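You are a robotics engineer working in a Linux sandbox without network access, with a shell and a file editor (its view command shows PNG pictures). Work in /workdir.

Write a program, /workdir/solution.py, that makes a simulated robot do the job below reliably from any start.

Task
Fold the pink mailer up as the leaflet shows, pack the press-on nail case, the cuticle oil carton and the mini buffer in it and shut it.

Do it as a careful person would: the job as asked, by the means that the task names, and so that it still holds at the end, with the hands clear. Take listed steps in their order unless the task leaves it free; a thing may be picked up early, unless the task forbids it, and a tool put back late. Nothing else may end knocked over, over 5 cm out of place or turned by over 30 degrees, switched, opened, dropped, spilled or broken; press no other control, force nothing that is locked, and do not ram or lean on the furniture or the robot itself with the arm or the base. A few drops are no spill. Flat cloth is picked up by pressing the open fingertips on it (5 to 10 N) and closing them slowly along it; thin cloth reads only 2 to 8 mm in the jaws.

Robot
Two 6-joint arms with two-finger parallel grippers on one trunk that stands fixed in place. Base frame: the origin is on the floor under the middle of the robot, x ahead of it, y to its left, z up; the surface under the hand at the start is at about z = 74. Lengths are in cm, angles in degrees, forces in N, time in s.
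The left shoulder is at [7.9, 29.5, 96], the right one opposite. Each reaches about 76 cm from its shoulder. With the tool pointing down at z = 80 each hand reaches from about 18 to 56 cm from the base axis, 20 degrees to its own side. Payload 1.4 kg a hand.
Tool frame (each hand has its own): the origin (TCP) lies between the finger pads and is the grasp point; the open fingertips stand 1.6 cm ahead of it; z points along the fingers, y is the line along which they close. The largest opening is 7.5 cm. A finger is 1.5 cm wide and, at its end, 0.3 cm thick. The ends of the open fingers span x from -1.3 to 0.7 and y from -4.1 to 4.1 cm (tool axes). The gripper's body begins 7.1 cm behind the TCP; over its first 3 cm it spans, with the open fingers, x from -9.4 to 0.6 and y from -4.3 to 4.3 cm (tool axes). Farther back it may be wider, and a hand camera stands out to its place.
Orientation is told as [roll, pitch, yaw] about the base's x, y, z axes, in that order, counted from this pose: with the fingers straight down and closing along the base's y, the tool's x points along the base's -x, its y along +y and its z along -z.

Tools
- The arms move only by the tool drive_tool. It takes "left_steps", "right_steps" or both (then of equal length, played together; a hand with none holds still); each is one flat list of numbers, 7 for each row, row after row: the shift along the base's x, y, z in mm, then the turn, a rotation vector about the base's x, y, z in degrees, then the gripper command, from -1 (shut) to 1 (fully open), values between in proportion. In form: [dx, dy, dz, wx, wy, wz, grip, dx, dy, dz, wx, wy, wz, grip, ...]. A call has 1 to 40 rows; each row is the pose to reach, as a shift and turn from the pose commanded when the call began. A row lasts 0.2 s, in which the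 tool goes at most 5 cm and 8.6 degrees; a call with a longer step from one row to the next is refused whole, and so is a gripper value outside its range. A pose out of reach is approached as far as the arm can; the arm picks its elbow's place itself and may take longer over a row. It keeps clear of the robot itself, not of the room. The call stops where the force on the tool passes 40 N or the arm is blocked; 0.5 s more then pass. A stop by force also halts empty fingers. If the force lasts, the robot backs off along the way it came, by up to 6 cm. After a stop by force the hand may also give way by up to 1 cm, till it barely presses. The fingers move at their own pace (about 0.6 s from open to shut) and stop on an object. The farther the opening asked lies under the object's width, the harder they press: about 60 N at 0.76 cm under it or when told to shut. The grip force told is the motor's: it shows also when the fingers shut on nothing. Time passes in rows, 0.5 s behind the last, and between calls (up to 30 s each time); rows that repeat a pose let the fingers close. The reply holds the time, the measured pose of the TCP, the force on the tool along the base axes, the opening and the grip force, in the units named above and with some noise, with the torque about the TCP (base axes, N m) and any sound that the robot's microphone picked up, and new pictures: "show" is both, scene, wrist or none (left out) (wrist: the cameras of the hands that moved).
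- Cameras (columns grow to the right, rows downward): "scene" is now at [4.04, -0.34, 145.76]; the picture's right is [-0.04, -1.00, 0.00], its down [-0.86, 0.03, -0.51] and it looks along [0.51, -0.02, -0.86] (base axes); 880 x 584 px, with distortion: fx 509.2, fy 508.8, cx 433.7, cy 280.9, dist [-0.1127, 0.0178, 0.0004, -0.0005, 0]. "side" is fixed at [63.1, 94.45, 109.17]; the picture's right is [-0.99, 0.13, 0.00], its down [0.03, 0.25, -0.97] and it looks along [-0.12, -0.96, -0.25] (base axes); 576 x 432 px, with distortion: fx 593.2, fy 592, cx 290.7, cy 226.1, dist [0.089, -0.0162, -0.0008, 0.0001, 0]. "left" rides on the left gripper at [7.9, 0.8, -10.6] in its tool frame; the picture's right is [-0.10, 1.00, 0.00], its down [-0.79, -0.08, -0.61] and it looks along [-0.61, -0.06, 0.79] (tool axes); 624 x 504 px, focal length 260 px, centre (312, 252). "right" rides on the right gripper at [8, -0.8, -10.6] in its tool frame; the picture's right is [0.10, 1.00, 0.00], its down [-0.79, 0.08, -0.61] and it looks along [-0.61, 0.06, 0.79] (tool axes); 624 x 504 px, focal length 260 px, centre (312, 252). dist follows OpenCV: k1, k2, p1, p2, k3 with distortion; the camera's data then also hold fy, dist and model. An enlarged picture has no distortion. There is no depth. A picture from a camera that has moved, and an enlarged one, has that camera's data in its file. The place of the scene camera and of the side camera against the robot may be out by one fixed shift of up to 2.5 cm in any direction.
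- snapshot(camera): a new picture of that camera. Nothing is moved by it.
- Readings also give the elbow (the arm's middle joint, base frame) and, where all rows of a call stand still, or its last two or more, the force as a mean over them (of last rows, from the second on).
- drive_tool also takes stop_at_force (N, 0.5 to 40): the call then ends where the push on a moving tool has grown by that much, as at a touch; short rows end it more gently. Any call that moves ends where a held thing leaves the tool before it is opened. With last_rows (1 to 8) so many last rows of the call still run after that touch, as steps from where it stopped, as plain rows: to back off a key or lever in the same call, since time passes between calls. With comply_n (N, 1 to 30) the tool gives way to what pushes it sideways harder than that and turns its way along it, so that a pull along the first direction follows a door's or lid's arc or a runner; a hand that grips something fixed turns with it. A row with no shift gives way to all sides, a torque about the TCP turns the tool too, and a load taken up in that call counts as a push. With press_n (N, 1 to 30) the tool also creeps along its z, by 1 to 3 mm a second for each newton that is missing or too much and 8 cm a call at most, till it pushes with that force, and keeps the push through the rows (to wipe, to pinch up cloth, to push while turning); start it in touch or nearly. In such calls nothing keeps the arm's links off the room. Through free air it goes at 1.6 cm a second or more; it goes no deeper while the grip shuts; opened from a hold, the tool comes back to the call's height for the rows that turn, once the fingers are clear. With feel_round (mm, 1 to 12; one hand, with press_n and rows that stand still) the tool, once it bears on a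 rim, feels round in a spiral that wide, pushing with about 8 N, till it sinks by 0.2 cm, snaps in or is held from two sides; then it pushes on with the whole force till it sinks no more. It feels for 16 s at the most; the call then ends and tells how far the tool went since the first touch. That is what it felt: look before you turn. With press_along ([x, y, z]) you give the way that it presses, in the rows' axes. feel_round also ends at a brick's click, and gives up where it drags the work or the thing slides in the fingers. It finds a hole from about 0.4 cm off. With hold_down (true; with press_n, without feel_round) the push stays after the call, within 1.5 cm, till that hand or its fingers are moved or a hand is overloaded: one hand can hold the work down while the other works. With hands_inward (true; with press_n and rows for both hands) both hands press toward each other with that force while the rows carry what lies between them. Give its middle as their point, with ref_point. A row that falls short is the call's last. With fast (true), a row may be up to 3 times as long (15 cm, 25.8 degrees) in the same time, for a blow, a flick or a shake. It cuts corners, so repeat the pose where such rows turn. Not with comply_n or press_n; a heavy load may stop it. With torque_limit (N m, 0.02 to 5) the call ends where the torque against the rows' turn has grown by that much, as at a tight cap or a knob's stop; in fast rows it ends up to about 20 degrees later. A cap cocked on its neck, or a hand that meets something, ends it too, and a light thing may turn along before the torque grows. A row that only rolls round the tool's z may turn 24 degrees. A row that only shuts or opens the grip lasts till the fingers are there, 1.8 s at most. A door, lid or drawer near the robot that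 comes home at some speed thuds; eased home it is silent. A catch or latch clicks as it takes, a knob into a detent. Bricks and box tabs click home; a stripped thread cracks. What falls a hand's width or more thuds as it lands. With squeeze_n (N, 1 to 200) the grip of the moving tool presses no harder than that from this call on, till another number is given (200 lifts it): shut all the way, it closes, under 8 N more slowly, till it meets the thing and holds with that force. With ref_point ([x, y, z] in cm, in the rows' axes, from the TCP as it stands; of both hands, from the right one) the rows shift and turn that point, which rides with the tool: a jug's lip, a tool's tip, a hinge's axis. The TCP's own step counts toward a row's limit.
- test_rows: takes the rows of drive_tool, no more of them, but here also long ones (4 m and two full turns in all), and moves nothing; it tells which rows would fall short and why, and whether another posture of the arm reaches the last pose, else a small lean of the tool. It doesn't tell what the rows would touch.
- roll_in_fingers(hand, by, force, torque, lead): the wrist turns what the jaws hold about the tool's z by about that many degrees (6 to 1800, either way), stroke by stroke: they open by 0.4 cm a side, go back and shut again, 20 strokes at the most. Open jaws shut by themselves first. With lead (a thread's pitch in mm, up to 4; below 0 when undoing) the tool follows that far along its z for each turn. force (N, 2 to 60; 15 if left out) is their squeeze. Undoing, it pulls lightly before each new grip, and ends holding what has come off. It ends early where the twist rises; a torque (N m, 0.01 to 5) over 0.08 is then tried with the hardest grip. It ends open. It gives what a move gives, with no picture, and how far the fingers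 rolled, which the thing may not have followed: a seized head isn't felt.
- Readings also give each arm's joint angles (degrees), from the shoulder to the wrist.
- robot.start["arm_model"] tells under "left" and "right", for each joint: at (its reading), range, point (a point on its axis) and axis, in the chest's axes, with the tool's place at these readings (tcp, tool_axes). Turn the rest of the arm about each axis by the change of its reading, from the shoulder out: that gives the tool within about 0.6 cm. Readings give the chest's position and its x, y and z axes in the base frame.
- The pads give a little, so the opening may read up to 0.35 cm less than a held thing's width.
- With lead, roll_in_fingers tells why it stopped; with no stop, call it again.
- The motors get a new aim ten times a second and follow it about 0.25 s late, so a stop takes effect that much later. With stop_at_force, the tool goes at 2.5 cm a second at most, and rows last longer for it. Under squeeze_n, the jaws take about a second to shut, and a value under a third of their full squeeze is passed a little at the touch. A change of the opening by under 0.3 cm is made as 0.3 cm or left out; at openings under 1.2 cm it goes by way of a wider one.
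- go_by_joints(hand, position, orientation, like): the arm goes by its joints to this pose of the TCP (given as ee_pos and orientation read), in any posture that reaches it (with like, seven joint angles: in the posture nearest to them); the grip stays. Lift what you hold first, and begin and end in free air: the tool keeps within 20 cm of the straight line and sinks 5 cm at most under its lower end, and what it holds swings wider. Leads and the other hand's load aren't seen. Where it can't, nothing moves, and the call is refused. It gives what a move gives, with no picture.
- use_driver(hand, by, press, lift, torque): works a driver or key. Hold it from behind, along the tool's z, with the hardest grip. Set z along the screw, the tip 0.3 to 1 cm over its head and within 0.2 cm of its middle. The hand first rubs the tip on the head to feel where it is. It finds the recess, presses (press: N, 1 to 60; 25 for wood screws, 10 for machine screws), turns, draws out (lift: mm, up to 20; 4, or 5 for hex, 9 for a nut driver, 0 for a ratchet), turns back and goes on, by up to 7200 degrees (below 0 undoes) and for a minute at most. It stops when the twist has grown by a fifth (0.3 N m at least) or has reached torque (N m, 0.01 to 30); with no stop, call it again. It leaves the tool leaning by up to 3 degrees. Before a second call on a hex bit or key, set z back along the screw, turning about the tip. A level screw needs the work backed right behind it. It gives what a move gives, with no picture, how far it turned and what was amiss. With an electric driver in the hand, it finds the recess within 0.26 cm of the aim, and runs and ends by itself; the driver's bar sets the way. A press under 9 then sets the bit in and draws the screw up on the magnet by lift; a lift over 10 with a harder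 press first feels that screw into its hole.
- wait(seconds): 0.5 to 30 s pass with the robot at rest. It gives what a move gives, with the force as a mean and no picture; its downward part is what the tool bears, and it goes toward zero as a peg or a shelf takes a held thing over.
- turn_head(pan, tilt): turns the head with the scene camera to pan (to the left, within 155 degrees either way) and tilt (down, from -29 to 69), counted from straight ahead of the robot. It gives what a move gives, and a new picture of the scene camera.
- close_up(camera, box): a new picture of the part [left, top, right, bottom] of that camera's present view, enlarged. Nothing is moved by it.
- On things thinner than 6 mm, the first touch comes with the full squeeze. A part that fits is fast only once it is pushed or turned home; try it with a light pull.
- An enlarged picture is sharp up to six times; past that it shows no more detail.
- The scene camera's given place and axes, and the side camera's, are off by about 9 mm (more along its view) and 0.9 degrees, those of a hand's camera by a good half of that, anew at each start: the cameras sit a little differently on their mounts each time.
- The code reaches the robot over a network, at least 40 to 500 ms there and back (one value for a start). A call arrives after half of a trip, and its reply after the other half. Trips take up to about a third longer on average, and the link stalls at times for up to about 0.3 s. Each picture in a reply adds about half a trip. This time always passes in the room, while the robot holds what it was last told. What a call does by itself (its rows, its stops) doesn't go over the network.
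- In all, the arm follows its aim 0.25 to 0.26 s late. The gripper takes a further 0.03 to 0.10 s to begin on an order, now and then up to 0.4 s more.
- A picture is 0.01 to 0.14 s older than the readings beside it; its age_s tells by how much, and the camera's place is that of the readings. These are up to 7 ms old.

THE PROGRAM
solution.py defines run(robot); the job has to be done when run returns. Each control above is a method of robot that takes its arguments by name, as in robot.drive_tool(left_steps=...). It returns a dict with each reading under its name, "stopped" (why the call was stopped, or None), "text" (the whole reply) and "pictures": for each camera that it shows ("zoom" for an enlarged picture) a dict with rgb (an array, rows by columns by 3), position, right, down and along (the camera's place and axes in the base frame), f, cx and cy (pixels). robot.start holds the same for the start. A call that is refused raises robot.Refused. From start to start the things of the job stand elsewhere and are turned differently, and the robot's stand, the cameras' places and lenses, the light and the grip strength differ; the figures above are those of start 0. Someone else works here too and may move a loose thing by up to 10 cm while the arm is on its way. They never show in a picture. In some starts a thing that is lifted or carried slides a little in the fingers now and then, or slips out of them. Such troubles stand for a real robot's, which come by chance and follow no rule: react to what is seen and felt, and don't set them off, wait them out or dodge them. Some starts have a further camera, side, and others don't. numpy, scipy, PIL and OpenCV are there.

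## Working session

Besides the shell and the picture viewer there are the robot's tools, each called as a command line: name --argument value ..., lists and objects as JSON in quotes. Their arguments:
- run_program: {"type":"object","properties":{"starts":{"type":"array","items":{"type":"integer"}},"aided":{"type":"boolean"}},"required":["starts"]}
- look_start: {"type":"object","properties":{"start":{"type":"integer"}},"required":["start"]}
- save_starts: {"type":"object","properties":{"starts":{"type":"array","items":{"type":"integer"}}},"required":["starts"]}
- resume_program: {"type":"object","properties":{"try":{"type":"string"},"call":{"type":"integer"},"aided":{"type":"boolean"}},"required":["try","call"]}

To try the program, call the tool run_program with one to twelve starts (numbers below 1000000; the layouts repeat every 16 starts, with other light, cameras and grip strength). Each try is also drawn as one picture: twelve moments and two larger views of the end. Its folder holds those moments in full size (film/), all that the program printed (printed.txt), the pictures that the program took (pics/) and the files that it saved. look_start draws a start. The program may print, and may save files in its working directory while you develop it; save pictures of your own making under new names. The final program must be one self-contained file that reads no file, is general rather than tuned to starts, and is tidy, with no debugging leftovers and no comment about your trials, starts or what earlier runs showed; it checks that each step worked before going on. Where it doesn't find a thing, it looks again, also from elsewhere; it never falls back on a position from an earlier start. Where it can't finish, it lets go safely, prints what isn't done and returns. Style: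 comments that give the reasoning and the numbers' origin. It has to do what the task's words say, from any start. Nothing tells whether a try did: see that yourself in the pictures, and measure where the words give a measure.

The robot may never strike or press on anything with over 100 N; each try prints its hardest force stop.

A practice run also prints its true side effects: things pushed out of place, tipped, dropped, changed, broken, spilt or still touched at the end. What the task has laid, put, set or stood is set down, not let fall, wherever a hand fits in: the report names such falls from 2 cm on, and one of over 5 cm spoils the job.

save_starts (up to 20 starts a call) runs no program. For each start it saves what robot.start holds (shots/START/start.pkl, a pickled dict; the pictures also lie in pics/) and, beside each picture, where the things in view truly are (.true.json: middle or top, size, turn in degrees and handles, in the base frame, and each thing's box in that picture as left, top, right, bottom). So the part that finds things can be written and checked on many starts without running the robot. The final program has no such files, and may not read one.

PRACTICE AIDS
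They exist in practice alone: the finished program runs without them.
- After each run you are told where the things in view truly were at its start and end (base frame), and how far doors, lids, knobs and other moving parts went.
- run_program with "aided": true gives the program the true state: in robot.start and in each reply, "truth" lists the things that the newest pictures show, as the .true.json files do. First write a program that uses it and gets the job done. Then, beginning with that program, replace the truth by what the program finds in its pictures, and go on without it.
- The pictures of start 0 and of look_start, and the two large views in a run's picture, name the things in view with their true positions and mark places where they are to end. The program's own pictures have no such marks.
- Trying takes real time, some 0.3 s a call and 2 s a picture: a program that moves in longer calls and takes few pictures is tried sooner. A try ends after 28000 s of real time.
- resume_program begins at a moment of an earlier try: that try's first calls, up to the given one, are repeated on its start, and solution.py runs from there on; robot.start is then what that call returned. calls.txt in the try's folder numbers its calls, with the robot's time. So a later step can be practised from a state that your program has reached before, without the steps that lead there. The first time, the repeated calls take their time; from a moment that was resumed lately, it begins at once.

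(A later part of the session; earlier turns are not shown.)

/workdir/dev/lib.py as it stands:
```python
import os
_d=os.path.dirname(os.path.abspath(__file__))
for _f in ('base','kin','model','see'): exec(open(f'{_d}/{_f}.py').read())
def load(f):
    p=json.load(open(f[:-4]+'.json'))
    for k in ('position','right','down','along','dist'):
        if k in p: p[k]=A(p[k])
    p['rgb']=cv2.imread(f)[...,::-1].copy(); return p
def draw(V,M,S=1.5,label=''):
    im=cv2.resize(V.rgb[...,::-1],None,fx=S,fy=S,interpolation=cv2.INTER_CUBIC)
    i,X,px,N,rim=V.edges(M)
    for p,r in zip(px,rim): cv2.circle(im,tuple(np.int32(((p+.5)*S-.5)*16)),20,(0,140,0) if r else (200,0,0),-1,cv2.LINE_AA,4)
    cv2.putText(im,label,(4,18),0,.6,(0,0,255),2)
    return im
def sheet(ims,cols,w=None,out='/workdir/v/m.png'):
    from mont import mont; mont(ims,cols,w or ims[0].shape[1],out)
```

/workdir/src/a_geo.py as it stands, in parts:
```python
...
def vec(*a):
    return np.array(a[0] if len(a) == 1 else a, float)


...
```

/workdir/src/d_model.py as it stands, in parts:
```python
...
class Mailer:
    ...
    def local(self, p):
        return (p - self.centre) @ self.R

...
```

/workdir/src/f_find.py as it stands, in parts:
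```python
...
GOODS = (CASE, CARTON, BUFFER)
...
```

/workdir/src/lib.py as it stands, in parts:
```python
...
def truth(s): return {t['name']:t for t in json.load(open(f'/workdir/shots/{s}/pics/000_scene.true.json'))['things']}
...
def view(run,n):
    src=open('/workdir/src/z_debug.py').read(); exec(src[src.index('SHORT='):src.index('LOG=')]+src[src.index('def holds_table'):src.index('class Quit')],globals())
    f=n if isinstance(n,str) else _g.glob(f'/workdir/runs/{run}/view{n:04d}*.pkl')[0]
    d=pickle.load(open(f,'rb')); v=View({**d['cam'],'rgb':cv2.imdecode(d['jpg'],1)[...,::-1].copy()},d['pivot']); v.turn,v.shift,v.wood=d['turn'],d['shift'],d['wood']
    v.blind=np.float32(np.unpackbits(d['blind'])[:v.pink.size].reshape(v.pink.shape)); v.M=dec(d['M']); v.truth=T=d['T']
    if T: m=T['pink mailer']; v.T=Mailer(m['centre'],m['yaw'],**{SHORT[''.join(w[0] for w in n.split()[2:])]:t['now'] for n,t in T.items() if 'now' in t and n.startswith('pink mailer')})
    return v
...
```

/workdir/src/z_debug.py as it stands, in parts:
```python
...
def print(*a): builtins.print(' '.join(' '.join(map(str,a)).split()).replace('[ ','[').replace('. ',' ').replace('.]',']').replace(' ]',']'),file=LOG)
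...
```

run_program --starts '[112,113,116,117,118,119,120,122,124,125,126,127]' --aided true

```text
start 112: the program ran to its end; ended at 2019 s after 828 calls; force stops 0; side effects: none; picture: runs/143_start112/film.png
truly, at the start (base frame, cm): pink mailer middle [41.5, -4.1, 74.1], turned -126.0 degrees; press-on nail case middle [64.2, 26.6, 75.2], turned 96.0 degrees; pink mailer inside top [41.8, -4.4, 74.3], turned -126.0 degrees; cuticle oil carton middle [71.4, 27.3, 75.2], turned 96.0 degrees; mini buffer middle [77.0, 27.8, 75.2], turned 96.0 degrees; pink mailer right front ear middle [27.2, -8.8, 74.1], turned to -0.0 degrees (shut 90.0, open 0.0); pink mailer front wall middle [34.1, 1.1, 74.1], turned to 0.0 degrees (shut 90.0, open 0.0); pink mailer right outer wall middle [33.9, -14.7, 74.1], turned to -0.0 degrees (shut 90.0, open 0.0); pink mailer right wall top middle [31.9, -17.5, 74.1], turned to 0.0 degrees (shut 90.0, open 0.0); pink mailer right inner wall middle [29.9, -20.3, 74.1], turned to 0.0 degrees (shut 90.0, open 0.0); pink mailer left front ear middle [41.3, 10.9, 74.1], turned to -0.0 degrees (shut 90.0, open 0.0); pink mailer right back ear middle [41.6, -19.2, 74.1], turned to 0.0 degrees (shut 90.0, open 0.0); pink mailer back wall middle [48.8, -9.4, 74.1], turned to -0.0 degrees (shut 90.0, open 0.0); pink mailer left outer wall middle [49.1, 6.4, 74.1], turned to -0.0 degrees (shut 90.0, open 0.0); pink mailer left wall top middle [51.1, 9.3, 74.1], turned to 0.0 degrees (shut 90.0, open 0.0); pink mailer left back ear middle [55.8, 0.5, 74.1], turned to 0.0 degrees (shut 90.0, open 0.0)
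truly, at the end (base frame, cm): pink mailer middle [38.5, -2.5, 74.1], turned -159.0 degrees; press-on nail case middle [40.3, -4.5, 75.1], turned 19.0 degrees; pink mailer inside top [38.6, -2.8, 74.3], turned -159.0 degrees; cuticle oil carton middle [38.7, 0.5, 75.1], turned -160.0 degrees; mini buffer middle [33.1, -4.6, 75.1], turned 110.0 degrees; mailer leaflet middle [63.5, -40.7, 87.3], turned -134.0 degrees
truly, parts that move: pink mailer right front ear turns from 90 (shut) to 0 (open) degrees: -0 at the start, -68.9 to 172 on the way, 89.5 at the end; pink mailer front wall turns from 90 (shut) to 0 (open) degrees: 0 at the start, 0 to 158.4 on the way, 89.3 at the end; pink mailer right outer wall turns from 90 (shut) to 0 (open) degrees: -0 at the start, -0 to 90.4 on the way, 89.6 at the end; pink mailer right wall top turns from 90 (shut) to 0 (open) degrees: 0 at the start, 0 to 99.1 on the way, 80.7 at the end; pink mailer right inner wall turns from 90 (shut) to 0 (open) degrees: 0 at the start, 0 to 107.9 on the way, 98.6 at the end; pink mailer left front ear turns from 90 (shut) to 0 (open) degrees: -0 at the start, -65.1 to 172 on the way, 89.5 at the end; pink mailer right back ear turns from 90 (shut) to 0 (open) degrees: 0 at the start, -2 to 170.3 on the way, 89.5 at the end; pink mailer back wall turns from 90 (shut) to 0 (open) degrees: -0 at the start, -0 to 135.5 on the way, 91.1 at the end
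The mailer is folded, packed and shut.

start 113: the program ran to its end; ended at 2371 s after 1040 calls; force stops 0; side effects: none; picture: runs/143_start113/film.png
truly, at the start (base frame, cm): pink mailer middle [33.2, -19.2, 74.1], turned -158.0 degrees; press-on nail case middle [62.8, 12.4, 75.2], turned -75.0 degrees; pink mailer inside top [33.4, -19.6, 74.3], turned -158.0 degrees; cuticle oil carton middle [55.8, 10.6, 75.2], turned -75.0 degrees; mini buffer middle [50.4, 9.2, 75.2], turned -75.0 degrees; pink mailer back wall middle [36.6, -27.7, 74.1], turned to -0.0 degrees (shut 90.0, open 0.0); pink mailer front wall middle [29.9, -10.9, 74.1], turned to 0.0 degrees (shut 90.0, open 0.0); pink mailer left outer wall middle [45.3, -14.5, 74.1], turned to -0.0 degrees (shut 90.0, open 0.0); pink mailer right outer wall middle [21.1, -24.0, 74.1], turned to -0.0 degrees (shut 90.0, open 0.0); pink mailer left back ear middle [47.8, -23.1, 74.1], turned to 0.0 degrees (shut 90.0, open 0.0); pink mailer right back ear middle [25.3, -32.0, 74.1], turned to 0.0 degrees (shut 90.0, open 0.0); pink mailer left front ear middle [41.2, -6.5, 74.1], turned to -0.0 degrees (shut 90.0, open 0.0); pink mailer right front ear middle [18.7, -15.4, 74.1], turned to -0.0 degrees (shut 90.0, open 0.0); pink mailer left wall top middle [48.6, -13.2, 74.1], turned to 0.0 degrees (shut 90.0, open 0.0); pink mailer right wall top middle [17.9, -25.3, 74.1], turned to 0.0 degrees (shut 90.0, open 0.0); pink mailer lid middle [39.8, -35.9, 74.1], turned to -0.0 degrees (shut 90.0, open 0.0)
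truly, at the end (base frame, cm): pink mailer middle [35.8, -2.7, 74.1], turned -152.0 degrees; press-on nail case middle [36.6, -5.1, 75.1], turned -152.0 degrees; pink mailer inside top [36.0, -3.0, 74.3], turned -152.0 degrees; cuticle oil carton middle [32.4, -1.6, 75.1], turned -152.0 degrees; mini buffer middle [42.0, -0.4, 75.1], turned -65.0 degrees; mailer leaflet middle [60.5, -50.1, 87.3], turned -128.0 degrees
truly, parts that move: pink mailer back wall turns from 90 (shut) to 0 (open) degrees: -0 at the start, -0 to 139.5 on the way, 91.2 at the end; pink mailer front wall turns from 90 (shut) to 0 (open) degrees: 0 at the start, 0 to 151.3 on the way, 89.2 at the end; pink mailer left outer wall turns from 90 (shut) to 0 (open) degrees: -0 at the start, -0.5 to 92.1 on the way, 89.6 at the end; pink mailer right outer wall turns from 90 (shut) to 0 (open) degrees: -0 at the start, -0 to 90.4 on the way, 89.6 at the end; pink mailer left back ear turns from 90 (shut) to 0 (open) degrees: 0 at the start, -0.9 to 172 on the way, 89.5 at the end; pink mailer right back ear turns from 90 (shut) to 0 (open) degrees: 0 at the start, -7.8 to 170.3 on the way, 89.5 at the end; pink mailer left front ear turns from 90 (shut) to 0 (open) degrees: -0 at the start, -44.8 to 172 on the way, 89.5 at the end; pink mailer right front ear turns from 90 (shut) to 0 (open) degrees: -0 at the start, -39.9 to 172 on the way, 89.5 at the end
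The mailer is folded, packed and shut.

start 116: the program ran to its end; ended at 2237 s after 963 calls; force stops 0; side effects: none; picture: runs/143_start116/film.png
truly, at the start (base frame, cm): pink mailer middle [38.7, -20.9, 74.1], turned -82.0 degrees; press-on nail case middle [40.8, 8.5, 75.2], turned 139.0 degrees; pink mailer inside top [39.1, -20.9, 74.3], turned -82.0 degrees; cuticle oil carton middle [45.6, 14.0, 75.2], turned 139.0 degrees; mini buffer middle [49.2, 18.2, 75.2], turned 139.0 degrees; pink mailer front wall middle [29.7, -22.2, 74.1], turned to 0.0 degrees (shut 90.0, open 0.0); pink mailer left front ear middle [28.2, -10.1, 74.1], turned to -0.0 degrees (shut 90.0, open 0.0); pink mailer right front ear middle [31.5, -34.2, 74.1], turned to -0.0 degrees (shut 90.0, open 0.0); pink mailer left outer wall middle [36.9, -8.1, 74.1], turned to -0.0 degrees (shut 90.0, open 0.0); pink mailer right outer wall middle [40.4, -33.8, 74.1], turned to -0.0 degrees (shut 90.0, open 0.0); pink mailer back wall middle [47.6, -19.7, 74.1], turned to -0.0 degrees (shut 90.0, open 0.0); pink mailer left wall top middle [36.4, -4.6, 74.1], turned to 0.0 degrees (shut 90.0, open 0.0); pink mailer right wall top middle [40.9, -37.3, 74.1], turned to 0.0 degrees (shut 90.0, open 0.0); pink mailer left back ear middle [45.8, -7.7, 74.1], turned to 0.0 degrees (shut 90.0, open 0.0); pink mailer right back ear middle [49.1, -31.7, 74.1], turned to 0.0 degrees (shut 90.0, open 0.0); pink mailer left inner wall middle [36.0, -1.2, 74.1], turned to 0.0 degrees (shut 90.0, open 0.0)
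truly, at the end (base frame, cm): pink mailer middle [42.0, -8.8, 74.1], turned -163.0 degrees; press-on nail case middle [46.0, -10.2, 75.1], turned 19.0 degrees; pink mailer inside top [42.1, -9.2, 74.3], turned -163.0 degrees; cuticle oil carton middle [43.8, -5.5, 75.1], turned -164.0 degrees; mini buffer middle [37.1, -10.7, 75.1], turned 108.0 degrees
truly, parts that move: pink mailer front wall turns from 90 (shut) to 0 (open) degrees: 0 at the start, 0 to 150.1 on the way, 89.3 at the end; pink mailer left front ear turns from 90 (shut) to 0 (open) degrees: -0 at the start, -38.4 to 164.3 on the way, 89.9 at the end; pink mailer right front ear turns from 90 (shut) to 0 (open) degrees: -0 at the start, -38.4 to 172 on the way, 89.5 at the end; pink mailer left outer wall turns from 90 (shut) to 0 (open) degrees: -0 at the start, -0 to 91.9 on the way, 89.7 at the end; pink mailer right outer wall turns from 90 (shut) to 0 (open) degrees: -0 at the start, -0 to 90.4 on the way, 89.6 at the end; pink mailer back wall turns from 90 (shut) to 0 (open) degrees: -0 at the start, -0 to 147.2 on the way, 91.1 at the end; pink mailer left wall top turns from 90 (shut) to 0 (open) degrees: 0 at the start, 0 to 80.4 on the way, 79 at the end; pink mailer right wall top turns from 90 (shut) to 0 (open) degrees: 0 at the start, 0 to 99.5 on the way, 80.6 at the end
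The mailer is folded, packed and shut.

start 117: the program ran to its end; ended at 1754 s after 708 calls; force stops 0; side effects: none; picture: runs/143_start117/film.png
truly, at the start (base frame, cm): pink mailer middle [30.6, -13.9, 74.1], turned -106.0 degrees; press-on nail case middle [59.9, 16.3, 75.2], turned -45.0 degrees; pink mailer inside top [30.9, -14.0, 74.3], turned -106.0 degrees; cuticle oil carton middle [54.8, 11.3, 75.2], turned -45.0 degrees; mini buffer middle [50.8, 7.3, 75.2], turned -45.0 degrees; pink mailer front wall middle [21.9, -11.4, 74.1], turned to 0.0 degrees (shut 90.0, open 0.0); pink mailer back wall middle [39.3, -16.4, 74.1], turned to -0.0 degrees (shut 90.0, open 0.0); pink mailer left outer wall middle [34.2, -1.4, 74.1], turned to -0.0 degrees (shut 90.0, open 0.0); pink mailer left front ear middle [25.3, 0.2, 74.1], turned to -0.0 degrees (shut 90.0, open 0.0); pink mailer right outer wall middle [27.0, -26.4, 74.1], turned to -0.0 degrees (shut 90.0, open 0.0); pink mailer left back ear middle [42.5, -4.7, 74.1], turned to 0.0 degrees (shut 90.0, open 0.0); pink mailer left wall top middle [35.1, 2.0, 74.1], turned to 0.0 degrees (shut 90.0, open 0.0); pink mailer right front ear middle [18.6, -23.1, 74.1], turned to -0.0 degrees (shut 90.0, open 0.0); pink mailer right back ear middle [35.8, -28.0, 74.1], turned to 0.0 degrees (shut 90.0, open 0.0); pink mailer right wall top middle [26.0, -29.7, 74.1], turned to 0.0 degrees (shut 90.0, open 0.0); pink mailer lid middle [47.8, -18.9, 74.1], turned to -0.0 degrees (shut 90.0, open 0.0)
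truly, at the end (base frame, cm): pink mailer middle [39.6, -7.9, 74.1], turned -179.0 degrees; press-on nail case middle [42.3, -9.9, 75.1], turned -178.0 degrees; pink mailer inside top [39.6, -8.3, 74.3], turned -179.0 degrees; cuticle oil carton middle [41.5, -4.8, 75.1], turned -177.0 degrees; mini buffer middle [34.5, -8.4, 75.1], turned -88.0 degrees; mailer leaflet middle [47.8, -51.9, 87.3], turned -141.0 degrees
truly, parts that move: pink mailer front wall turns from 90 (shut) to 0 (open) degrees: 0 at the start, 0 to 158.7 on the way, 89.2 at the end; pink mailer back wall turns from 90 (shut) to 0 (open) degrees: -0 at the start, -0 to 143.2 on the way, 91.2 at the end; pink mailer left outer wall turns from 90 (shut) to 0 (open) degrees: -0 at the start, -0 to 90.4 on the way, 89.6 at the end; pink mailer left front ear turns from 90 (shut) to 0 (open) degrees: -0 at the start, -66.4 to 172 on the way, 89.5 at the end; pink mailer right outer wall turns from 90 (shut) to 0 (open) degrees: -0 at the start, -0 to 90.4 on the way, 89.6 at the end; pink mailer left back ear turns from 90 (shut) to 0 (open) degrees: 0 at the start, -17.6 to 164.3 on the way, 90 at the end; pink mailer left wall top turns from 90 (shut) to 0 (open) degrees: 0 at the start, 0 to 98.9 on the way, 84.1 at the end; pink mailer right front ear turns from 90 (shut) to 0 (open) degrees: -0 at the start, -69.4 to 172 on the way, 89.5 at the end
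The mailer is folded, packed and shut.

start 118: the program ran to its end; ended at 1598 s after 665 calls; force stops 0; side effects: none; picture: runs/143_start118/film.png
truly, at the start (base frame, cm): pink mailer middle [34.1, -26.3, 74.1], turned -118.0 degrees; press-on nail case middle [66.4, -1.8, 75.2], turned 155.0 degrees; pink mailer inside top [34.5, -26.5, 74.3], turned -118.0 degrees; cuticle oil carton middle [69.5, 4.7, 75.2], turned 155.0 degrees; mini buffer middle [71.9, 9.8, 75.2], turned 155.0 degrees; pink mailer front wall middle [26.2, -22.0, 74.1], turned to 0.0 degrees (shut 90.0, open 0.0); pink mailer left outer wall middle [40.3, -14.8, 74.1], turned to -0.0 degrees (shut 90.0, open 0.0); pink mailer left front ear middle [32.0, -11.4, 74.1], turned to -0.0 degrees (shut 90.0, open 0.0); pink mailer left wall top middle [41.9, -11.7, 74.1], turned to 0.0 degrees (shut 90.0, open 0.0); pink mailer back wall middle [42.1, -30.5, 74.1], turned to -0.0 degrees (shut 90.0, open 0.0); pink mailer left back ear middle [47.7, -19.8, 74.1], turned to 0.0 degrees (shut 90.0, open 0.0); pink mailer left inner wall middle [43.5, -8.7, 74.1], turned to 0.0 degrees (shut 90.0, open 0.0); pink mailer right front ear middle [20.6, -32.8, 74.1], turned to -0.0 degrees (shut 90.0, open 0.0); pink mailer right outer wall middle [28.0, -37.7, 74.1], turned to -0.0 degrees (shut 90.0, open 0.0); pink mailer right back ear middle [36.3, -41.2, 74.1], turned to 0.0 degrees (shut 90.0, open 0.0); pink mailer lid middle [50.0, -34.7, 74.1], turned to -0.0 degrees (shut 90.0, open 0.0)
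truly, at the end (base frame, cm): pink mailer middle [36.1, -5.7, 74.1], turned -148.0 degrees; press-on nail case middle [39.1, -6.9, 75.1], turned 28.0 degrees; pink mailer inside top [36.3, -6.0, 74.3], turned -148.0 degrees; cuticle oil carton middle [36.1, -2.1, 75.1], turned 30.0 degrees; mini buffer middle [31.4, -9.3, 75.1], turned 120.0 degrees; mailer leaflet middle [63.6, -56.8, 87.3], turned -138.0 degrees
truly, parts that move: pink mailer front wall turns from 90 (shut) to 0 (open) degrees: 0 at the start, 0 to 152.2 on the way, 89.3 at the end; pink mailer left outer wall turns from 90 (shut) to 0 (open) degrees: -0 at the start, -0 to 90.6 on the way, 89.6 at the end; pink mailer left front ear turns from 90 (shut) to 0 (open) degrees: -0 at the start, -44.1 to 172 on the way, 89.5 at the end; pink mailer left wall top turns from 90 (shut) to 0 (open) degrees: 0 at the start, 0 to 90.3 on the way, 83.1 at the end; pink mailer back wall turns from 90 (shut) to 0 (open) degrees: -0 at the start, -0 to 138.1 on the way, 91.1 at the end; pink mailer left back ear turns from 90 (shut) to 0 (open) degrees: 0 at the start, -6.4 to 172 on the way, 89.5 at the end; pink mailer left inner wall turns from 90 (shut) to 0 (open) degrees: 0 at the start, 0 to 111.2 on the way, 96.2 at the end; pink mailer right front ear turns from 90 (shut) to 0 (open) degrees: -0 at the start, -48.7 to 172 on the way, 89.5 at the end
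The mailer is folded, packed and shut.

start 119: the program ran to its end; ended at 1590 s after 690 calls; force stops 0; side effects: none; picture: runs/143_start119/film.png
truly, at the start (base frame, cm): pink mailer middle [44.8, -22.0, 74.1], turned -64.0 degrees; press-on nail case middle [50.6, 17.5, 75.2], turned -28.0 degrees; pink mailer inside top [45.1, -21.9, 74.3], turned -64.0 degrees; cuticle oil carton middle [47.2, 11.1, 75.2], turned -28.0 degrees; mini buffer middle [44.6, 6.2, 75.2], turned -28.0 degrees; pink mailer left front ear middle [31.5, -15.0, 74.1], turned to -0.0 degrees (shut 90.0, open 0.0); pink mailer left outer wall middle [39.1, -10.3, 74.1], turned to -0.0 degrees (shut 90.0, open 0.0); pink mailer left wall top middle [37.6, -7.2, 74.1], turned to 0.0 degrees (shut 90.0, open 0.0); pink mailer front wall middle [36.6, -25.9, 74.1], turned to 0.0 degrees (shut 90.0, open 0.0); pink mailer left inner wall middle [36.2, -4.1, 74.1], turned to 0.0 degrees (shut 90.0, open 0.0); pink mailer left back ear middle [47.6, -7.3, 74.1], turned to 0.0 degrees (shut 90.0, open 0.0); pink mailer back wall middle [52.9, -18.1, 74.1], turned to -0.0 degrees (shut 90.0, open 0.0); pink mailer right front ear middle [41.9, -36.8, 74.1], turned to -0.0 degrees (shut 90.0, open 0.0); pink mailer right outer wall middle [50.4, -33.8, 74.1], turned to -0.0 degrees (shut 90.0, open 0.0); pink mailer left lid wing middle [56.2, -4.3, 74.1], turned to 0.0 degrees (shut 90.0, open 0.0); pink mailer right wall top middle [51.9, -36.9, 74.1], turned to 0.0 degrees (shut 90.0, open 0.0)
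truly, at the end (base frame, cm): pink mailer middle [38.7, -10.3, 74.1], turned -157.0 degrees; press-on nail case middle [42.0, -11.7, 75.1], turned -159.0 degrees; pink mailer inside top [38.9, -10.7, 74.3], turned -157.0 degrees; cuticle oil carton middle [39.4, -6.8, 75.1], turned -158.0 degrees; mini buffer middle [33.9, -13.2, 75.1], turned -67.0 degrees
truly, parts that move: pink mailer left front ear turns from 90 (shut) to 0 (open) degrees: -0 at the start, -65.3 to 171.3 on the way, 89.5 at the end; pink mailer left outer wall turns from 90 (shut) to 0 (open) degrees: -0 at the start, -3.3 to 90.4 on the way, 89.6 at the end; pink mailer left wall top turns from 90 (shut) to 0 (open) degrees: 0 at the start, -2.3 to 97.6 on the way, 82.2 at the end; pink mailer front wall turns from 90 (shut) to 0 (open) degrees: 0 at the start, 0 to 158.5 on the way, 89.3 at the end; pink mailer left inner wall turns from 90 (shut) to 0 (open) degrees: 0 at the start, -2.1 to 110.3 on the way, 97.1 at the end; pink mailer left back ear turns from 90 (shut) to 0 (open) degrees: 0 at the start, -5.3 to 172 on the way, 89.5 at the end; pink mailer back wall turns from 90 (shut) to 0 (open) degrees: -0 at the start, -0 to 143 on the way, 91.1 at the end; pink mailer right front ear turns from 90 (shut) to 0 (open) degrees: -0 at the start, -69.4 to 172 on the way, 89.5 at the end
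The mailer is folded, packed and shut.

start 120: the program ran to its end; ended at 1791 s after 784 calls; force stops 0; side effects: none; picture: runs/143_start120/film.png
truly, at the start (base frame, cm): pink mailer middle [29.9, -25.0, 74.1], turned -107.0 degrees; press-on nail case middle [55.8, 0.0, 75.2], turned 148.0 degrees; pink mailer inside top [30.3, -25.1, 74.3], turned -107.0 degrees; cuticle oil carton middle [59.6, 6.1, 75.2], turned 148.0 degrees; mini buffer middle [62.6, 10.8, 75.2], turned 148.0 degrees; pink mailer back wall middle [38.6, -27.7, 74.1], turned to -0.0 degrees (shut 90.0, open 0.0); pink mailer front wall middle [21.3, -22.4, 74.1], turned to 0.0 degrees (shut 90.0, open 0.0); pink mailer left outer wall middle [33.7, -12.6, 74.1], turned to -0.0 degrees (shut 90.0, open 0.0); pink mailer left back ear middle [42.0, -16.0, 74.1], turned to 0.0 degrees (shut 90.0, open 0.0); pink mailer left front ear middle [24.9, -10.8, 74.1], turned to -0.0 degrees (shut 90.0, open 0.0); pink mailer right outer wall middle [26.2, -37.5, 74.1], turned to -0.0 degrees (shut 90.0, open 0.0); pink mailer left wall top middle [34.7, -9.2, 74.1], turned to 0.0 degrees (shut 90.0, open 0.0); pink mailer right back ear middle [34.9, -39.2, 74.1], turned to 0.0 degrees (shut 90.0, open 0.0); pink mailer lid middle [47.1, -30.2, 74.1], turned to -0.0 degrees (shut 90.0, open 0.0); pink mailer right front ear middle [17.9, -34.0, 74.1], turned to -0.0 degrees (shut 90.0, open 0.0); pink mailer right wall top middle [25.1, -40.8, 74.1], turned to 0.0 degrees (shut 90.0, open 0.0)
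truly, at the end (base frame, cm): pink mailer middle [36.3, 3.0, 74.1], turned -140.0 degrees; press-on nail case middle [40.0, 3.3, 75.1], turned 42.0 degrees; pink mailer inside top [36.5, 2.7, 74.3], turned -140.0 degrees; cuticle oil carton middle [35.2, 7.7, 75.2], turned 42.0 degrees; mini buffer middle [33.2, -1.4, 75.1], turned 135.0 degrees; mailer leaflet middle [50.1, -57.5, 87.3], turned -140.0 degrees
truly, parts that move: pink mailer back wall turns from 90 (shut) to 0 (open) degrees: -0 at the start, -0 to 146.1 on the way, 91.2 at the end; pink mailer front wall turns from 90 (shut) to 0 (open) degrees: 0 at the start, 0 to 154.2 on the way, 89.2 at the end; pink mailer left outer wall turns from 90 (shut) to 0 (open) degrees: -0 at the start, -0 to 90.5 on the way, 89.6 at the end; pink mailer left back ear turns from 90 (shut) to 0 (open) degrees: 0 at the start, -25.2 to 172 on the way, 89.5 at the end; pink mailer left front ear turns from 90 (shut) to 0 (open) degrees: -0 at the start, -50.2 to 170.7 on the way, 89.5 at the end; pink mailer right outer wall turns from 90 (shut) to 0 (open) degrees: -0 at the start, -0 to 90.4 on the way, 89.6 at the end; pink mailer left wall top turns from 90 (shut) to 0 (open) degrees: 0 at the start, -0.1 to 97.3 on the way, 81.6 at the end; pink mailer right back ear turns from 90 (shut) to 0 (open) degrees: 0 at the start, -25.2 to 168.4 on the way, 89.5 at the end
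The mailer is folded, packed and shut.

start 122: the program ran to its end; ended at 1621 s after 707 calls; force stops 0; side effects: none; picture: runs/143_start122/film.png
truly, at the start (base frame, cm): pink mailer middle [25.9, -19.2, 74.1], turned -151.0 degrees; press-on nail case middle [57.7, 4.3, 75.2], turned -153.0 degrees; pink mailer inside top [26.1, -19.5, 74.3], turned -151.0 degrees; cuticle oil carton middle [54.5, 10.7, 75.2], turned -153.0 degrees; mini buffer middle [52.0, 15.7, 75.2], turned -153.0 degrees; pink mailer left back ear middle [40.8, -21.0, 74.1], turned to 0.0 degrees (shut 90.0, open 0.0); pink mailer back wall middle [30.3, -27.1, 74.1], turned to -0.0 degrees (shut 90.0, open 0.0); pink mailer left outer wall middle [37.2, -12.8, 74.1], turned to -0.0 degrees (shut 90.0, open 0.0); pink mailer left wall top middle [40.3, -11.1, 74.1], turned to 0.0 degrees (shut 90.0, open 0.0); pink mailer left lid wing middle [44.3, -29.5, 74.1], turned to 0.0 degrees (shut 90.0, open 0.0); pink mailer left inner wall middle [43.2, -9.4, 74.1], turned to 0.0 degrees (shut 90.0, open 0.0); pink mailer left front ear middle [32.1, -5.5, 74.1], turned to -0.0 degrees (shut 90.0, open 0.0); pink mailer lid middle [34.7, -34.8, 74.1], turned to -0.0 degrees (shut 90.0, open 0.0); pink mailer front wall middle [21.5, -11.3, 74.1], turned to 0.0 degrees (shut 90.0, open 0.0); pink mailer right back ear middle [19.7, -32.9, 74.1], turned to 0.0 degrees (shut 90.0, open 0.0); pink mailer right outer wall middle [14.5, -25.5, 74.1], turned to -0.0 degrees (shut 90.0, open 0.0)
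truly, at the end (base frame, cm): pink mailer middle [38.9, -3.7, 74.1], turned -152.0 degrees; press-on nail case middle [42.1, -4.6, 75.1], turned 27.0 degrees; pink mailer inside top [39.1, -4.1, 74.3], turned -152.0 degrees; cuticle oil carton middle [39.9, 0.0, 75.1], turned 29.0 degrees; mini buffer middle [34.7, -7.1, 75.1], turned 116.0 degrees; mailer leaflet middle [49.9, -54.9, 87.3], turned -139.0 degrees
truly, parts that move: pink mailer left back ear turns from 90 (shut) to 0 (open) degrees: 0 at the start, -1 to 172 on the way, 90 at the end; pink mailer back wall turns from 90 (shut) to 0 (open) degrees: -0 at the start, -0 to 136.7 on the way, 91.2 at the end; pink mailer left outer wall turns from 90 (shut) to 0 (open) degrees: -0 at the start, -2.3 to 91.3 on the way, 89.6 at the end; pink mailer left wall top turns from 90 (shut) to 0 (open) degrees: 0 at the start, -0.7 to 98.9 on the way, 90.1 at the end; pink mailer left lid wing turns from 90 (shut) to 0 (open) degrees: 0 at the start, 0 to 172 on the way, 89.1 at the end; pink mailer left inner wall turns from 90 (shut) to 0 (open) degrees: 0 at the start, -0.5 to 105.9 on the way, 89.3 at the end; pink mailer left front ear turns from 90 (shut) to 0 (open) degrees: -0 at the start, -43.4 to 172 on the way, 89.5 at the end; pink mailer lid turns from 90 (shut) to 0 (open) degrees: -0 at the start, -109.4 to 91.1 on the way, 91 at the end
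The mailer is folded, packed and shut.

start 124: the program ran to its end; ended at 1791 s after 834 calls; force stops 0; side effects: none; picture: runs/143_start124/film.png
truly, at the start (base frame, cm): pink mailer middle [37.9, -7.5, 74.1], turned -111.0 degrees; press-on nail case middle [72.3, 16.5, 75.2], turned -54.0 degrees; pink mailer inside top [38.2, -7.6, 74.3], turned -111.0 degrees; cuticle oil carton middle [66.5, 12.3, 75.2], turned -54.0 degrees; mini buffer middle [61.9, 9.1, 75.2], turned -54.0 degrees; pink mailer front wall middle [29.5, -4.2, 74.1], turned to 0.0 degrees (shut 90.0, open 0.0); pink mailer right front ear middle [25.2, -15.5, 74.1], turned to -0.0 degrees (shut 90.0, open 0.0); pink mailer right outer wall middle [33.2, -19.6, 74.1], turned to -0.0 degrees (shut 90.0, open 0.0); pink mailer left front ear middle [33.9, 7.1, 74.1], turned to -0.0 degrees (shut 90.0, open 0.0); pink mailer left inner wall middle [45.1, 11.1, 74.1], turned to 0.0 degrees (shut 90.0, open 0.0); pink mailer right wall top middle [31.9, -22.8, 74.1], turned to 0.0 degrees (shut 90.0, open 0.0); pink mailer left wall top middle [43.8, 7.9, 74.1], turned to 0.0 degrees (shut 90.0, open 0.0); pink mailer back wall middle [46.3, -10.7, 74.1], turned to -0.0 degrees (shut 90.0, open 0.0); pink mailer left outer wall middle [42.6, 4.7, 74.1], turned to -0.0 degrees (shut 90.0, open 0.0); pink mailer right back ear middle [41.8, -22.0, 74.1], turned to 0.0 degrees (shut 90.0, open 0.0); pink mailer right inner wall middle [30.7, -26.0, 74.1], turned to 0.0 degrees (shut 90.0, open 0.0)
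truly, at the end (base frame, cm): pink mailer middle [38.9, -2.1, 74.1], turned -148.0 degrees; press-on nail case middle [42.3, -3.3, 75.1], turned -152.0 degrees; pink mailer inside top [39.1, -2.4, 74.3], turned -148.0 degrees; cuticle oil carton middle [39.7, 1.4, 75.1], turned -149.0 degrees; mini buffer middle [34.1, -5.2, 75.1], turned -59.0 degrees; mailer leaflet middle [60.0, -47.0, 87.3], turned -130.0 degrees
truly, parts that move: pink mailer front wall turns from 90 (shut) to 0 (open) degrees: 0 at the start, 0 to 151 on the way, 89.3 at the end; pink mailer right front ear turns from 90 (shut) to 0 (open) degrees: -0 at the start, -44.5 to 172 on the way, 89.5 at the end; pink mailer right outer wall turns from 90 (shut) to 0 (open) degrees: -0 at the start, -0 to 90.4 on the way, 89.6 at the end; pink mailer left front ear turns from 90 (shut) to 0 (open) degrees: -0 at the start, -40.2 to 172 on the way, 89.5 at the end; pink mailer left inner wall turns from 90 (shut) to 0 (open) degrees: 0 at the start, 0 to 107 on the way, 86.3 at the end; pink mailer right wall top turns from 90 (shut) to 0 (open) degrees: 0 at the start, 0 to 99.5 on the way, 87.7 at the end; pink mailer left wall top turns from 90 (shut) to 0 (open) degrees: 0 at the start, 0 to 97.7 on the way, 93 at the end; pink mailer back wall turns from 90 (shut) to 0 (open) degrees: -0 at the start, -0 to 136.8 on the way, 91.1 at the end
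The mailer is folded, packed and shut.

start 125: the program ran to its end; ended at 1395 s after 626 calls; force stops 0; side effects: none; picture: runs/143_start125/film.png
truly, at the start (base frame, cm): pink mailer middle [34.6, -12.1, 74.1], turned -148.0 degrees; press-on nail case middle [62.6, 8.4, 75.2], turned -180.0 degrees; pink mailer inside top [34.9, -12.4, 74.3], turned -148.0 degrees; cuticle oil carton middle [62.6, 15.6, 75.2], turned -180.0 degrees; mini buffer middle [62.6, 21.2, 75.2], turned -180.0 degrees; pink mailer front wall middle [29.8, -4.5, 74.1], turned to 0.0 degrees (shut 90.0, open 0.0); pink mailer back wall middle [39.5, -19.8, 74.1], turned to -0.0 degrees (shut 90.0, open 0.0); pink mailer right outer wall middle [23.6, -19.0, 74.1], turned to -0.0 degrees (shut 90.0, open 0.0); pink mailer right front ear middle [19.6, -11.0, 74.1], turned to -0.0 degrees (shut 90.0, open 0.0); pink mailer left outer wall middle [45.6, -5.2, 74.1], turned to -0.0 degrees (shut 90.0, open 0.0); pink mailer left front ear middle [40.1, 1.9, 74.1], turned to -0.0 degrees (shut 90.0, open 0.0); pink mailer right wall top middle [20.7, -20.9, 74.1], turned to 0.0 degrees (shut 90.0, open 0.0); pink mailer right back ear middle [29.2, -26.1, 74.1], turned to 0.0 degrees (shut 90.0, open 0.0); pink mailer left back ear middle [49.7, -13.2, 74.1], turned to 0.0 degrees (shut 90.0, open 0.0); pink mailer left wall top middle [48.6, -3.3, 74.1], turned to 0.0 degrees (shut 90.0, open 0.0); pink mailer right inner wall middle [17.8, -22.7, 74.1], turned to 0.0 degrees (shut 90.0, open 0.0)
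truly, at the end (base frame, cm): pink mailer middle [39.2, -3.4, 74.1], turned -159.0 degrees; press-on nail case middle [42.4, -5.0, 75.1], turned 19.0 degrees; pink mailer inside top [39.4, -3.7, 74.3], turned -159.0 degrees; cuticle oil carton middle [39.7, 0.0, 75.1], turned 19.0 degrees; mini buffer middle [34.1, -5.6, 75.1], turned 110.0 degrees; mailer leaflet middle [63.6, -49.7, 87.3], turned -120.0 degrees
truly, parts that move: pink mailer front wall turns from 90 (shut) to 0 (open) degrees: 0 at the start, 0 to 151 on the way, 89.2 at the end; pink mailer back wall turns from 90 (shut) to 0 (open) degrees: -0 at the start, -0 to 139.2 on the way, 91.2 at the end; pink mailer right outer wall turns from 90 (shut) to 0 (open) degrees: -0 at the start, -0 to 90.4 on the way, 89.6 at the end; pink mailer right front ear turns from 90 (shut) to 0 (open) degrees: -0 at the start, -43.8 to 172 on the way, 89.5 at the end; pink mailer left outer wall turns from 90 (shut) to 0 (open) degrees: -0 at the start, -0 to 90.4 on the way, 89.6 at the end; pink mailer left front ear turns from 90 (shut) to 0 (open) degrees: -0 at the start, -40.8 to 171.9 on the way, 89.5 at the end; pink mailer right wall top turns from 90 (shut) to 0 (open) degrees: 0 at the start, 0 to 98.2 on the way, 80.3 at the end; pink mailer right back ear turns from 90 (shut) to 0 (open) degrees: 0 at the start, -8.6 to 167 on the way, 89.5 at the end
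The mailer is folded, packed and shut.

start 126: the program ran to its end; ended at 1549 s after 614 calls; force stops 0; side effects: none; picture: runs/143_start126/film.png
truly, at the start (base frame, cm): pink mailer middle [32.5, -18.2, 74.1], turned -97.0 degrees; press-on nail case middle [40.0, 22.6, 75.2], turned -21.0 degrees; pink mailer inside top [32.9, -18.3, 74.3], turned -97.0 degrees; cuticle oil carton middle [37.4, 15.8, 75.2], turned -21.0 degrees; mini buffer middle [35.4, 10.6, 75.2], turned -21.0 degrees; cream order tray middle [37.8, 17.0, 74.6], turned -21.0 degrees; pink mailer left inner wall middle [34.9, 1.5, 74.1], turned to 0.0 degrees (shut 90.0, open 0.0); pink mailer left wall top middle [34.5, -1.9, 74.1], turned to 0.0 degrees (shut 90.0, open 0.0); pink mailer front wall middle [23.6, -17.2, 74.1], turned to 0.0 degrees (shut 90.0, open 0.0); pink mailer left outer wall middle [34.1, -5.3, 74.1], turned to -0.0 degrees (shut 90.0, open 0.0); pink mailer left front ear middle [25.1, -5.1, 74.1], turned to -0.0 degrees (shut 90.0, open 0.0); pink mailer back wall middle [41.5, -19.3, 74.1], turned to -0.0 degrees (shut 90.0, open 0.0); pink mailer right front ear middle [22.2, -29.2, 74.1], turned to -0.0 degrees (shut 90.0, open 0.0); pink mailer right outer wall middle [31.0, -31.1, 74.1], turned to -0.0 degrees (shut 90.0, open 0.0); pink mailer left back ear middle [42.8, -7.3, 74.1], turned to 0.0 degrees (shut 90.0, open 0.0); pink mailer right wall top middle [30.5, -34.6, 74.1], turned to 0.0 degrees (shut 90.0, open 0.0)
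truly, at the end (base frame, cm): pink mailer middle [39.0, -9.6, 74.1], turned -161.0 degrees; press-on nail case middle [42.6, -11.3, 75.1], turned -158.0 degrees; pink mailer inside top [39.1, -10.0, 74.3], turned -161.0 degrees; cuticle oil carton middle [40.2, -6.6, 75.1], turned 20.0 degrees; mini buffer middle [33.4, -12.2, 75.1], turned -70.0 degrees
truly, parts that move: pink mailer left inner wall turns from 90 (shut) to 0 (open) degrees: 0 at the start, -1.7 to 108.2 on the way, 95.6 at the end; pink mailer left wall top turns from 90 (shut) to 0 (open) degrees: 0 at the start, -1.9 to 91.3 on the way, 83.7 at the end; pink mailer front wall turns from 90 (shut) to 0 (open) degrees: 0 at the start, 0 to 152.1 on the way, 89.2 at the end; pink mailer left outer wall turns from 90 (shut) to 0 (open) degrees: -0 at the start, -3.2 to 90.5 on the way, 89.6 at the end; pink mailer left front ear turns from 90 (shut) to 0 (open) degrees: -0 at the start, -43.1 to 169.6 on the way, 89.7 at the end; pink mailer back wall turns from 90 (shut) to 0 (open) degrees: -0 at the start, -0 to 139.8 on the way, 91.2 at the end; pink mailer right front ear turns from 90 (shut) to 0 (open) degrees: -0 at the start, -48.5 to 172 on the way, 89.5 at the end; pink mailer right outer wall turns from 90 (shut) to 0 (open) degrees: -0 at the start, -0 to 90.5 on the way, 89.6 at the end
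The mailer is folded, packed and shut.

start 127: the program ran to its end; ended at 1674 s after 769 calls; force stops 0; side effects: none; picture: runs/143_start127/film.png
truly, at the start (base frame, cm): pink mailer middle [35.7, -16.5, 74.1], turned -160.0 degrees; press-on nail case middle [58.7, 7.8, 75.2], turned -130.0 degrees; pink mailer inside top [35.8, -16.9, 74.3], turned -160.0 degrees; cuticle oil carton middle [53.2, 12.4, 75.2], turned -130.0 degrees; mini buffer middle [48.9, 16.0, 75.2], turned -130.0 degrees; pink mailer back wall middle [38.8, -25.0, 74.1], turned to -0.0 degrees (shut 90.0, open 0.0); pink mailer right outer wall middle [23.5, -21.0, 74.1], turned to -0.0 degrees (shut 90.0, open 0.0); pink mailer right back ear middle [27.4, -29.0, 74.1], turned to 0.0 degrees (shut 90.0, open 0.0); pink mailer front wall middle [32.6, -8.0, 74.1], turned to 0.0 degrees (shut 90.0, open 0.0); pink mailer right wall top middle [20.2, -22.2, 74.1], turned to 0.0 degrees (shut 90.0, open 0.0); pink mailer right front ear middle [21.2, -12.3, 74.1], turned to -0.0 degrees (shut 90.0, open 0.0); pink mailer lid middle [41.9, -33.3, 74.1], turned to -0.0 degrees (shut 90.0, open 0.0); pink mailer left outer wall middle [47.9, -12.0, 74.1], turned to -0.0 degrees (shut 90.0, open 0.0); pink mailer left back ear middle [50.1, -20.7, 74.1], turned to 0.0 degrees (shut 90.0, open 0.0); pink mailer right inner wall middle [17.0, -23.4, 74.1], turned to 0.0 degrees (shut 90.0, open 0.0); pink mailer right lid wing middle [31.5, -37.2, 74.1], turned to 0.0 degrees (shut 90.0, open 0.0)
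truly, at the end (base frame, cm): pink mailer middle [37.3, -3.2, 74.1], turned -129.0 degrees; press-on nail case middle [40.9, -2.7, 75.1], turned 50.0 degrees; pink mailer inside top [37.6, -3.5, 74.3], turned -129.0 degrees; cuticle oil carton middle [36.5, 0.4, 75.1], turned 51.0 degrees; mini buffer middle [34.9, -8.0, 75.1], turned 141.0 degrees; mailer leaflet middle [49.5, -56.9, 87.3], turned -140.0 degrees
truly, parts that move: pink mailer back wall turns from 90 (shut) to 0 (open) degrees: -0 at the start, -0 to 140.5 on the way, 91 at the end; pink mailer right outer wall turns from 90 (shut) to 0 (open) degrees: -0 at the start, -0 to 90.4 on the way, 89.6 at the end; pink mailer right back ear turns from 90 (shut) to 0 (open) degrees: 0 at the start, -10.6 to 169.5 on the way, 89.5 at the end; pink mailer front wall turns from 90 (shut) to 0 (open) degrees: 0 at the start, 0 to 151.6 on the way, 89.4 at the end; pink mailer right wall top turns from 90 (shut) to 0 (open) degrees: 0 at the start, 0 to 98.3 on the way, 80.4 at the end; pink mailer right front ear turns from 90 (shut) to 0 (open) degrees: -0 at the start, -46.7 to 172 on the way, 89.5 at the end; pink mailer lid turns from 90 (shut) to 0 (open) degrees: -0 at the start, -124.6 to 91.3 on the way, 90.4 at the end; pink mailer left outer wall turns from 90 (shut) to 0 (open) degrees: -0 at the start, -0.2 to 90.5 on the way, 89.6 at the end
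The mailer is folded, packed and shut.
```

```bash
cd /workdir/src; cp -r ../src ../src_bak_143; ./ov 143; cat > t.py <<'E'
from lib import *
import glob
for d in sorted(glob.glob('/workdir/runs/143_*')):
    f=sorted(glob.glob(d+'/view*.pkl'))[-1]; v=view(None,f); T=v.T
    print(d[-3:],' '.join(f'{k}={T.angle[k]:.0f}' for k in ('lid','tuck','wingL','wingR','outerL','topL','innerL','outerR','topR','innerR')),[T.local(vec(v.truth[g]['centre']))[:2].round(1).tolist() for g in GOODS])
E
python3 t.py; grep -h ">>" ../runs/143_*/log.txt | sed -E 's/>> [0-9]+ //; s/[0-9.]+/N/g' | cut -c1-90 | sort | uniq -c | sort -rn | head -30
```

```text
start112: find@0 wings@3 wings@105 ![hands have no room.] wings@151 back@190 front@236 front@280 ear@310 ear@350 ear@368 ear@396 side@414 side@473 side@517 side@530 case@591 case@611 carton@640 buffer@672 buffer@689 tray@716 sq@728 tuck@748 lid@782
start113: find@0 wings@3 wings@82 wings@162 back@233 back@289 front@342 front@397 front@427 ear@454 ear@494 ![ear did not turn from there.] ear@526 ear@575 ear@603 side@621 side@685 side@697 case@759 ![press-on nail case is not where it was.] case@778 ![press-on nail case is not where it was.] case@797 carton@836 ![jaws missed cuticle oil carton.] carton@875 buffer@905 sq@933 tuck@954 lid@998
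start116: find@0 wings@3 ![left hand does not see mailer where it was.] wings@14 ![left hand does not see mailer where it was.] wings@25 wings@79 wings@98 wings@145 back@164 front@210 front@254 front@285 ear@322 ear@373 ear@390 ear@421 side@439 side@515 side@558 side@602 side@646 side@690 side@702 side@735 case@784 carton@813 buffer@843 tuck@883 lid@917
start117: find@0 wings@3 wings@60 back@117 front@160 front@192 ear@235 ear@274 ear@292 ear@321 ear@340 side@356 side@419 case@486 carton@515 buffer@558 tuck@585 lid@617 ![hands have no room.] lid@642
start118: find@0 wings@3 wings@69 back@119 front@163 front@199 front@231 ear@250 ear@287 ear@304 ear@332 side@351 side@402 case@458 case@478 carton@507 buffer@550 tray@578 tuck@590 lid@622
start119: find@0 wings@3 wings@70 ![left hand fell short: arm would meet other arm.] wings@122 back@159 front@204 front@237 ear@279 ear@318 ear@335 ear@365 side@383 side@437 side@495 case@508 carton@539 buffer@584 tuck@613 lid@645
start120: find@0 wings@3 wings@59 back@117 front@162 ![left hand does not see mailer where it was.] front@214 front@248 ear@291 ear@327 ![ear did not turn from there.] ear@358 ear@391 ear@420 side@460 side@514 case@584 carton@633 buffer@664 tuck@692 lid@726
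start122: find@0 wings@3 wings@61 wings@108 back@126 front@171 front@229 front@273 ear@314 ear@350 ear@368 ear@396 side@414 side@471 case@530 carton@571 buffer@602 tuck@630 lid@664
start124: find@0 wings@3 wings@67 wings@86 wings@138 back@174 front@230 front@275 front@306 ear@347 ear@385 ear@403 ear@433 side@453 side@507 side@565 case@575 case@595 carton@624 buffer@655 tray@683 sq@695 ![right hand found no free way.] sq@721 tuck@757 lid@791
start125: find@0 wings@3 wings@40 back@102 front@146 front@181 ear@212 ear@238 ear@263 ear@291 side@319 side@373 case@443 carton@472 buffer@503 tuck@531 lid@564 ![right hand fell short: arm would meet robot's body.]
start126: find@0 wings@3 wings@40 back@108 front@150 front@196 ear@226 ear@263 ear@291 ear@318 side@339 side@392 case@440 carton@471 buffer@503 tuck@530 lid@565
start127: find@0 wings@3 wings@38 wings@64 back@127 front@172 ![hands have no room.] front@198 front@257 front@289 ear@309 ear@350 ear@368 ear@408 side@449 side@516 case@577 carton@619 buffer@650 tuck@678 lid@712
112 lid=91 tuck=88 wingL=89 wingR=89 outerL=90 topL=80 innerL=99 outerR=90 topR=81 innerR=99 [[-1.0, 2.5], [-1.3, -2.7], [5.8, 0.0]]
113 lid=91 tuck=88 wingL=89 wingR=89 outerL=90 topL=80 innerL=99 outerR=90 topR=91 innerR=88 [[0.4, 2.5], [2.5, -2.6], [-6.6, 0.9]]
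116 lid=91 tuck=88 wingL=91 wingR=89 outerL=90 topL=79 innerL=100 outerR=90 topR=81 innerR=99 [[-3.4, 2.5], [-2.7, -2.6], [5.2, 0.4]]
117 lid=91 tuck=88 wingL=91 wingR=89 outerL=90 topL=84 innerL=95 outerR=90 topR=81 innerR=99 [[-2.7, 2.0], [-2.0, -3.1], [5.1, 0.4]]
118 lid=91 tuck=89 wingL=93 wingR=89 outerL=90 topL=83 innerL=96 outerR=90 topR=80 innerR=99 [[-1.9, 2.6], [-1.9, -3.1], [5.9, 0.6]]
119 lid=91 tuck=88 wingL=91 wingR=89 outerL=90 topL=82 innerL=97 outerR=90 topR=89 innerR=90 [[-2.5, 2.6], [-2.0, -2.9], [5.6, 0.8]]
120 lid=91 tuck=88 wingL=89 wingR=89 outerL=90 topL=82 innerL=98 outerR=90 topR=80 innerR=99 [[-3.0, 2.1], [-2.2, -4.3], [5.2, 1.4]]
122 lid=91 tuck=89 wingL=89 wingR=89 outerL=90 topL=90 innerL=89 outerR=90 topR=80 innerR=99 [[-2.4, 2.3], [-2.6, -2.8], [5.3, 1.0]]
124 lid=91 tuck=88 wingL=93 wingR=89 outerL=90 topL=93 innerL=86 outerR=90 topR=88 innerR=92 [[-2.2, 2.8], [-2.5, -2.5], [5.7, 0.1]]
125 lid=91 tuck=88 wingL=91 wingR=89 outerL=90 topL=84 innerL=96 outerR=90 topR=80 innerR=99 [[-2.4, 2.6], [-1.7, -3.0], [5.5, 0.2]]
126 lid=91 tuck=88 wingL=95 wingR=89 outerL=90 topL=84 innerL=96 outerR=90 topR=82 innerR=97 [[-2.9, 2.8], [-2.1, -2.4], [6.1, 0.6]]
127 lid=90 tuck=89 wingL=89 wingR=89 outerL=90 topL=86 innerL=93 outerR=90 topR=80 innerR=99 [[-2.7, 2.5], [-2.3, -2.9], [5.2, 1.2]]
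     24 heard: click, click
      4 stopped in row N (right hand): the held thing left the tool; the commanded pose is now the
      3 left hand out of reach, approached as far as the arm can: row N (row N: the arm would meet
      1 stopped in row N (left hand): the held thing left the tool; the commanded pose is now the 
      1 right hand out of reach, approached as far as the arm can: row N (row N: the arm would mee
```

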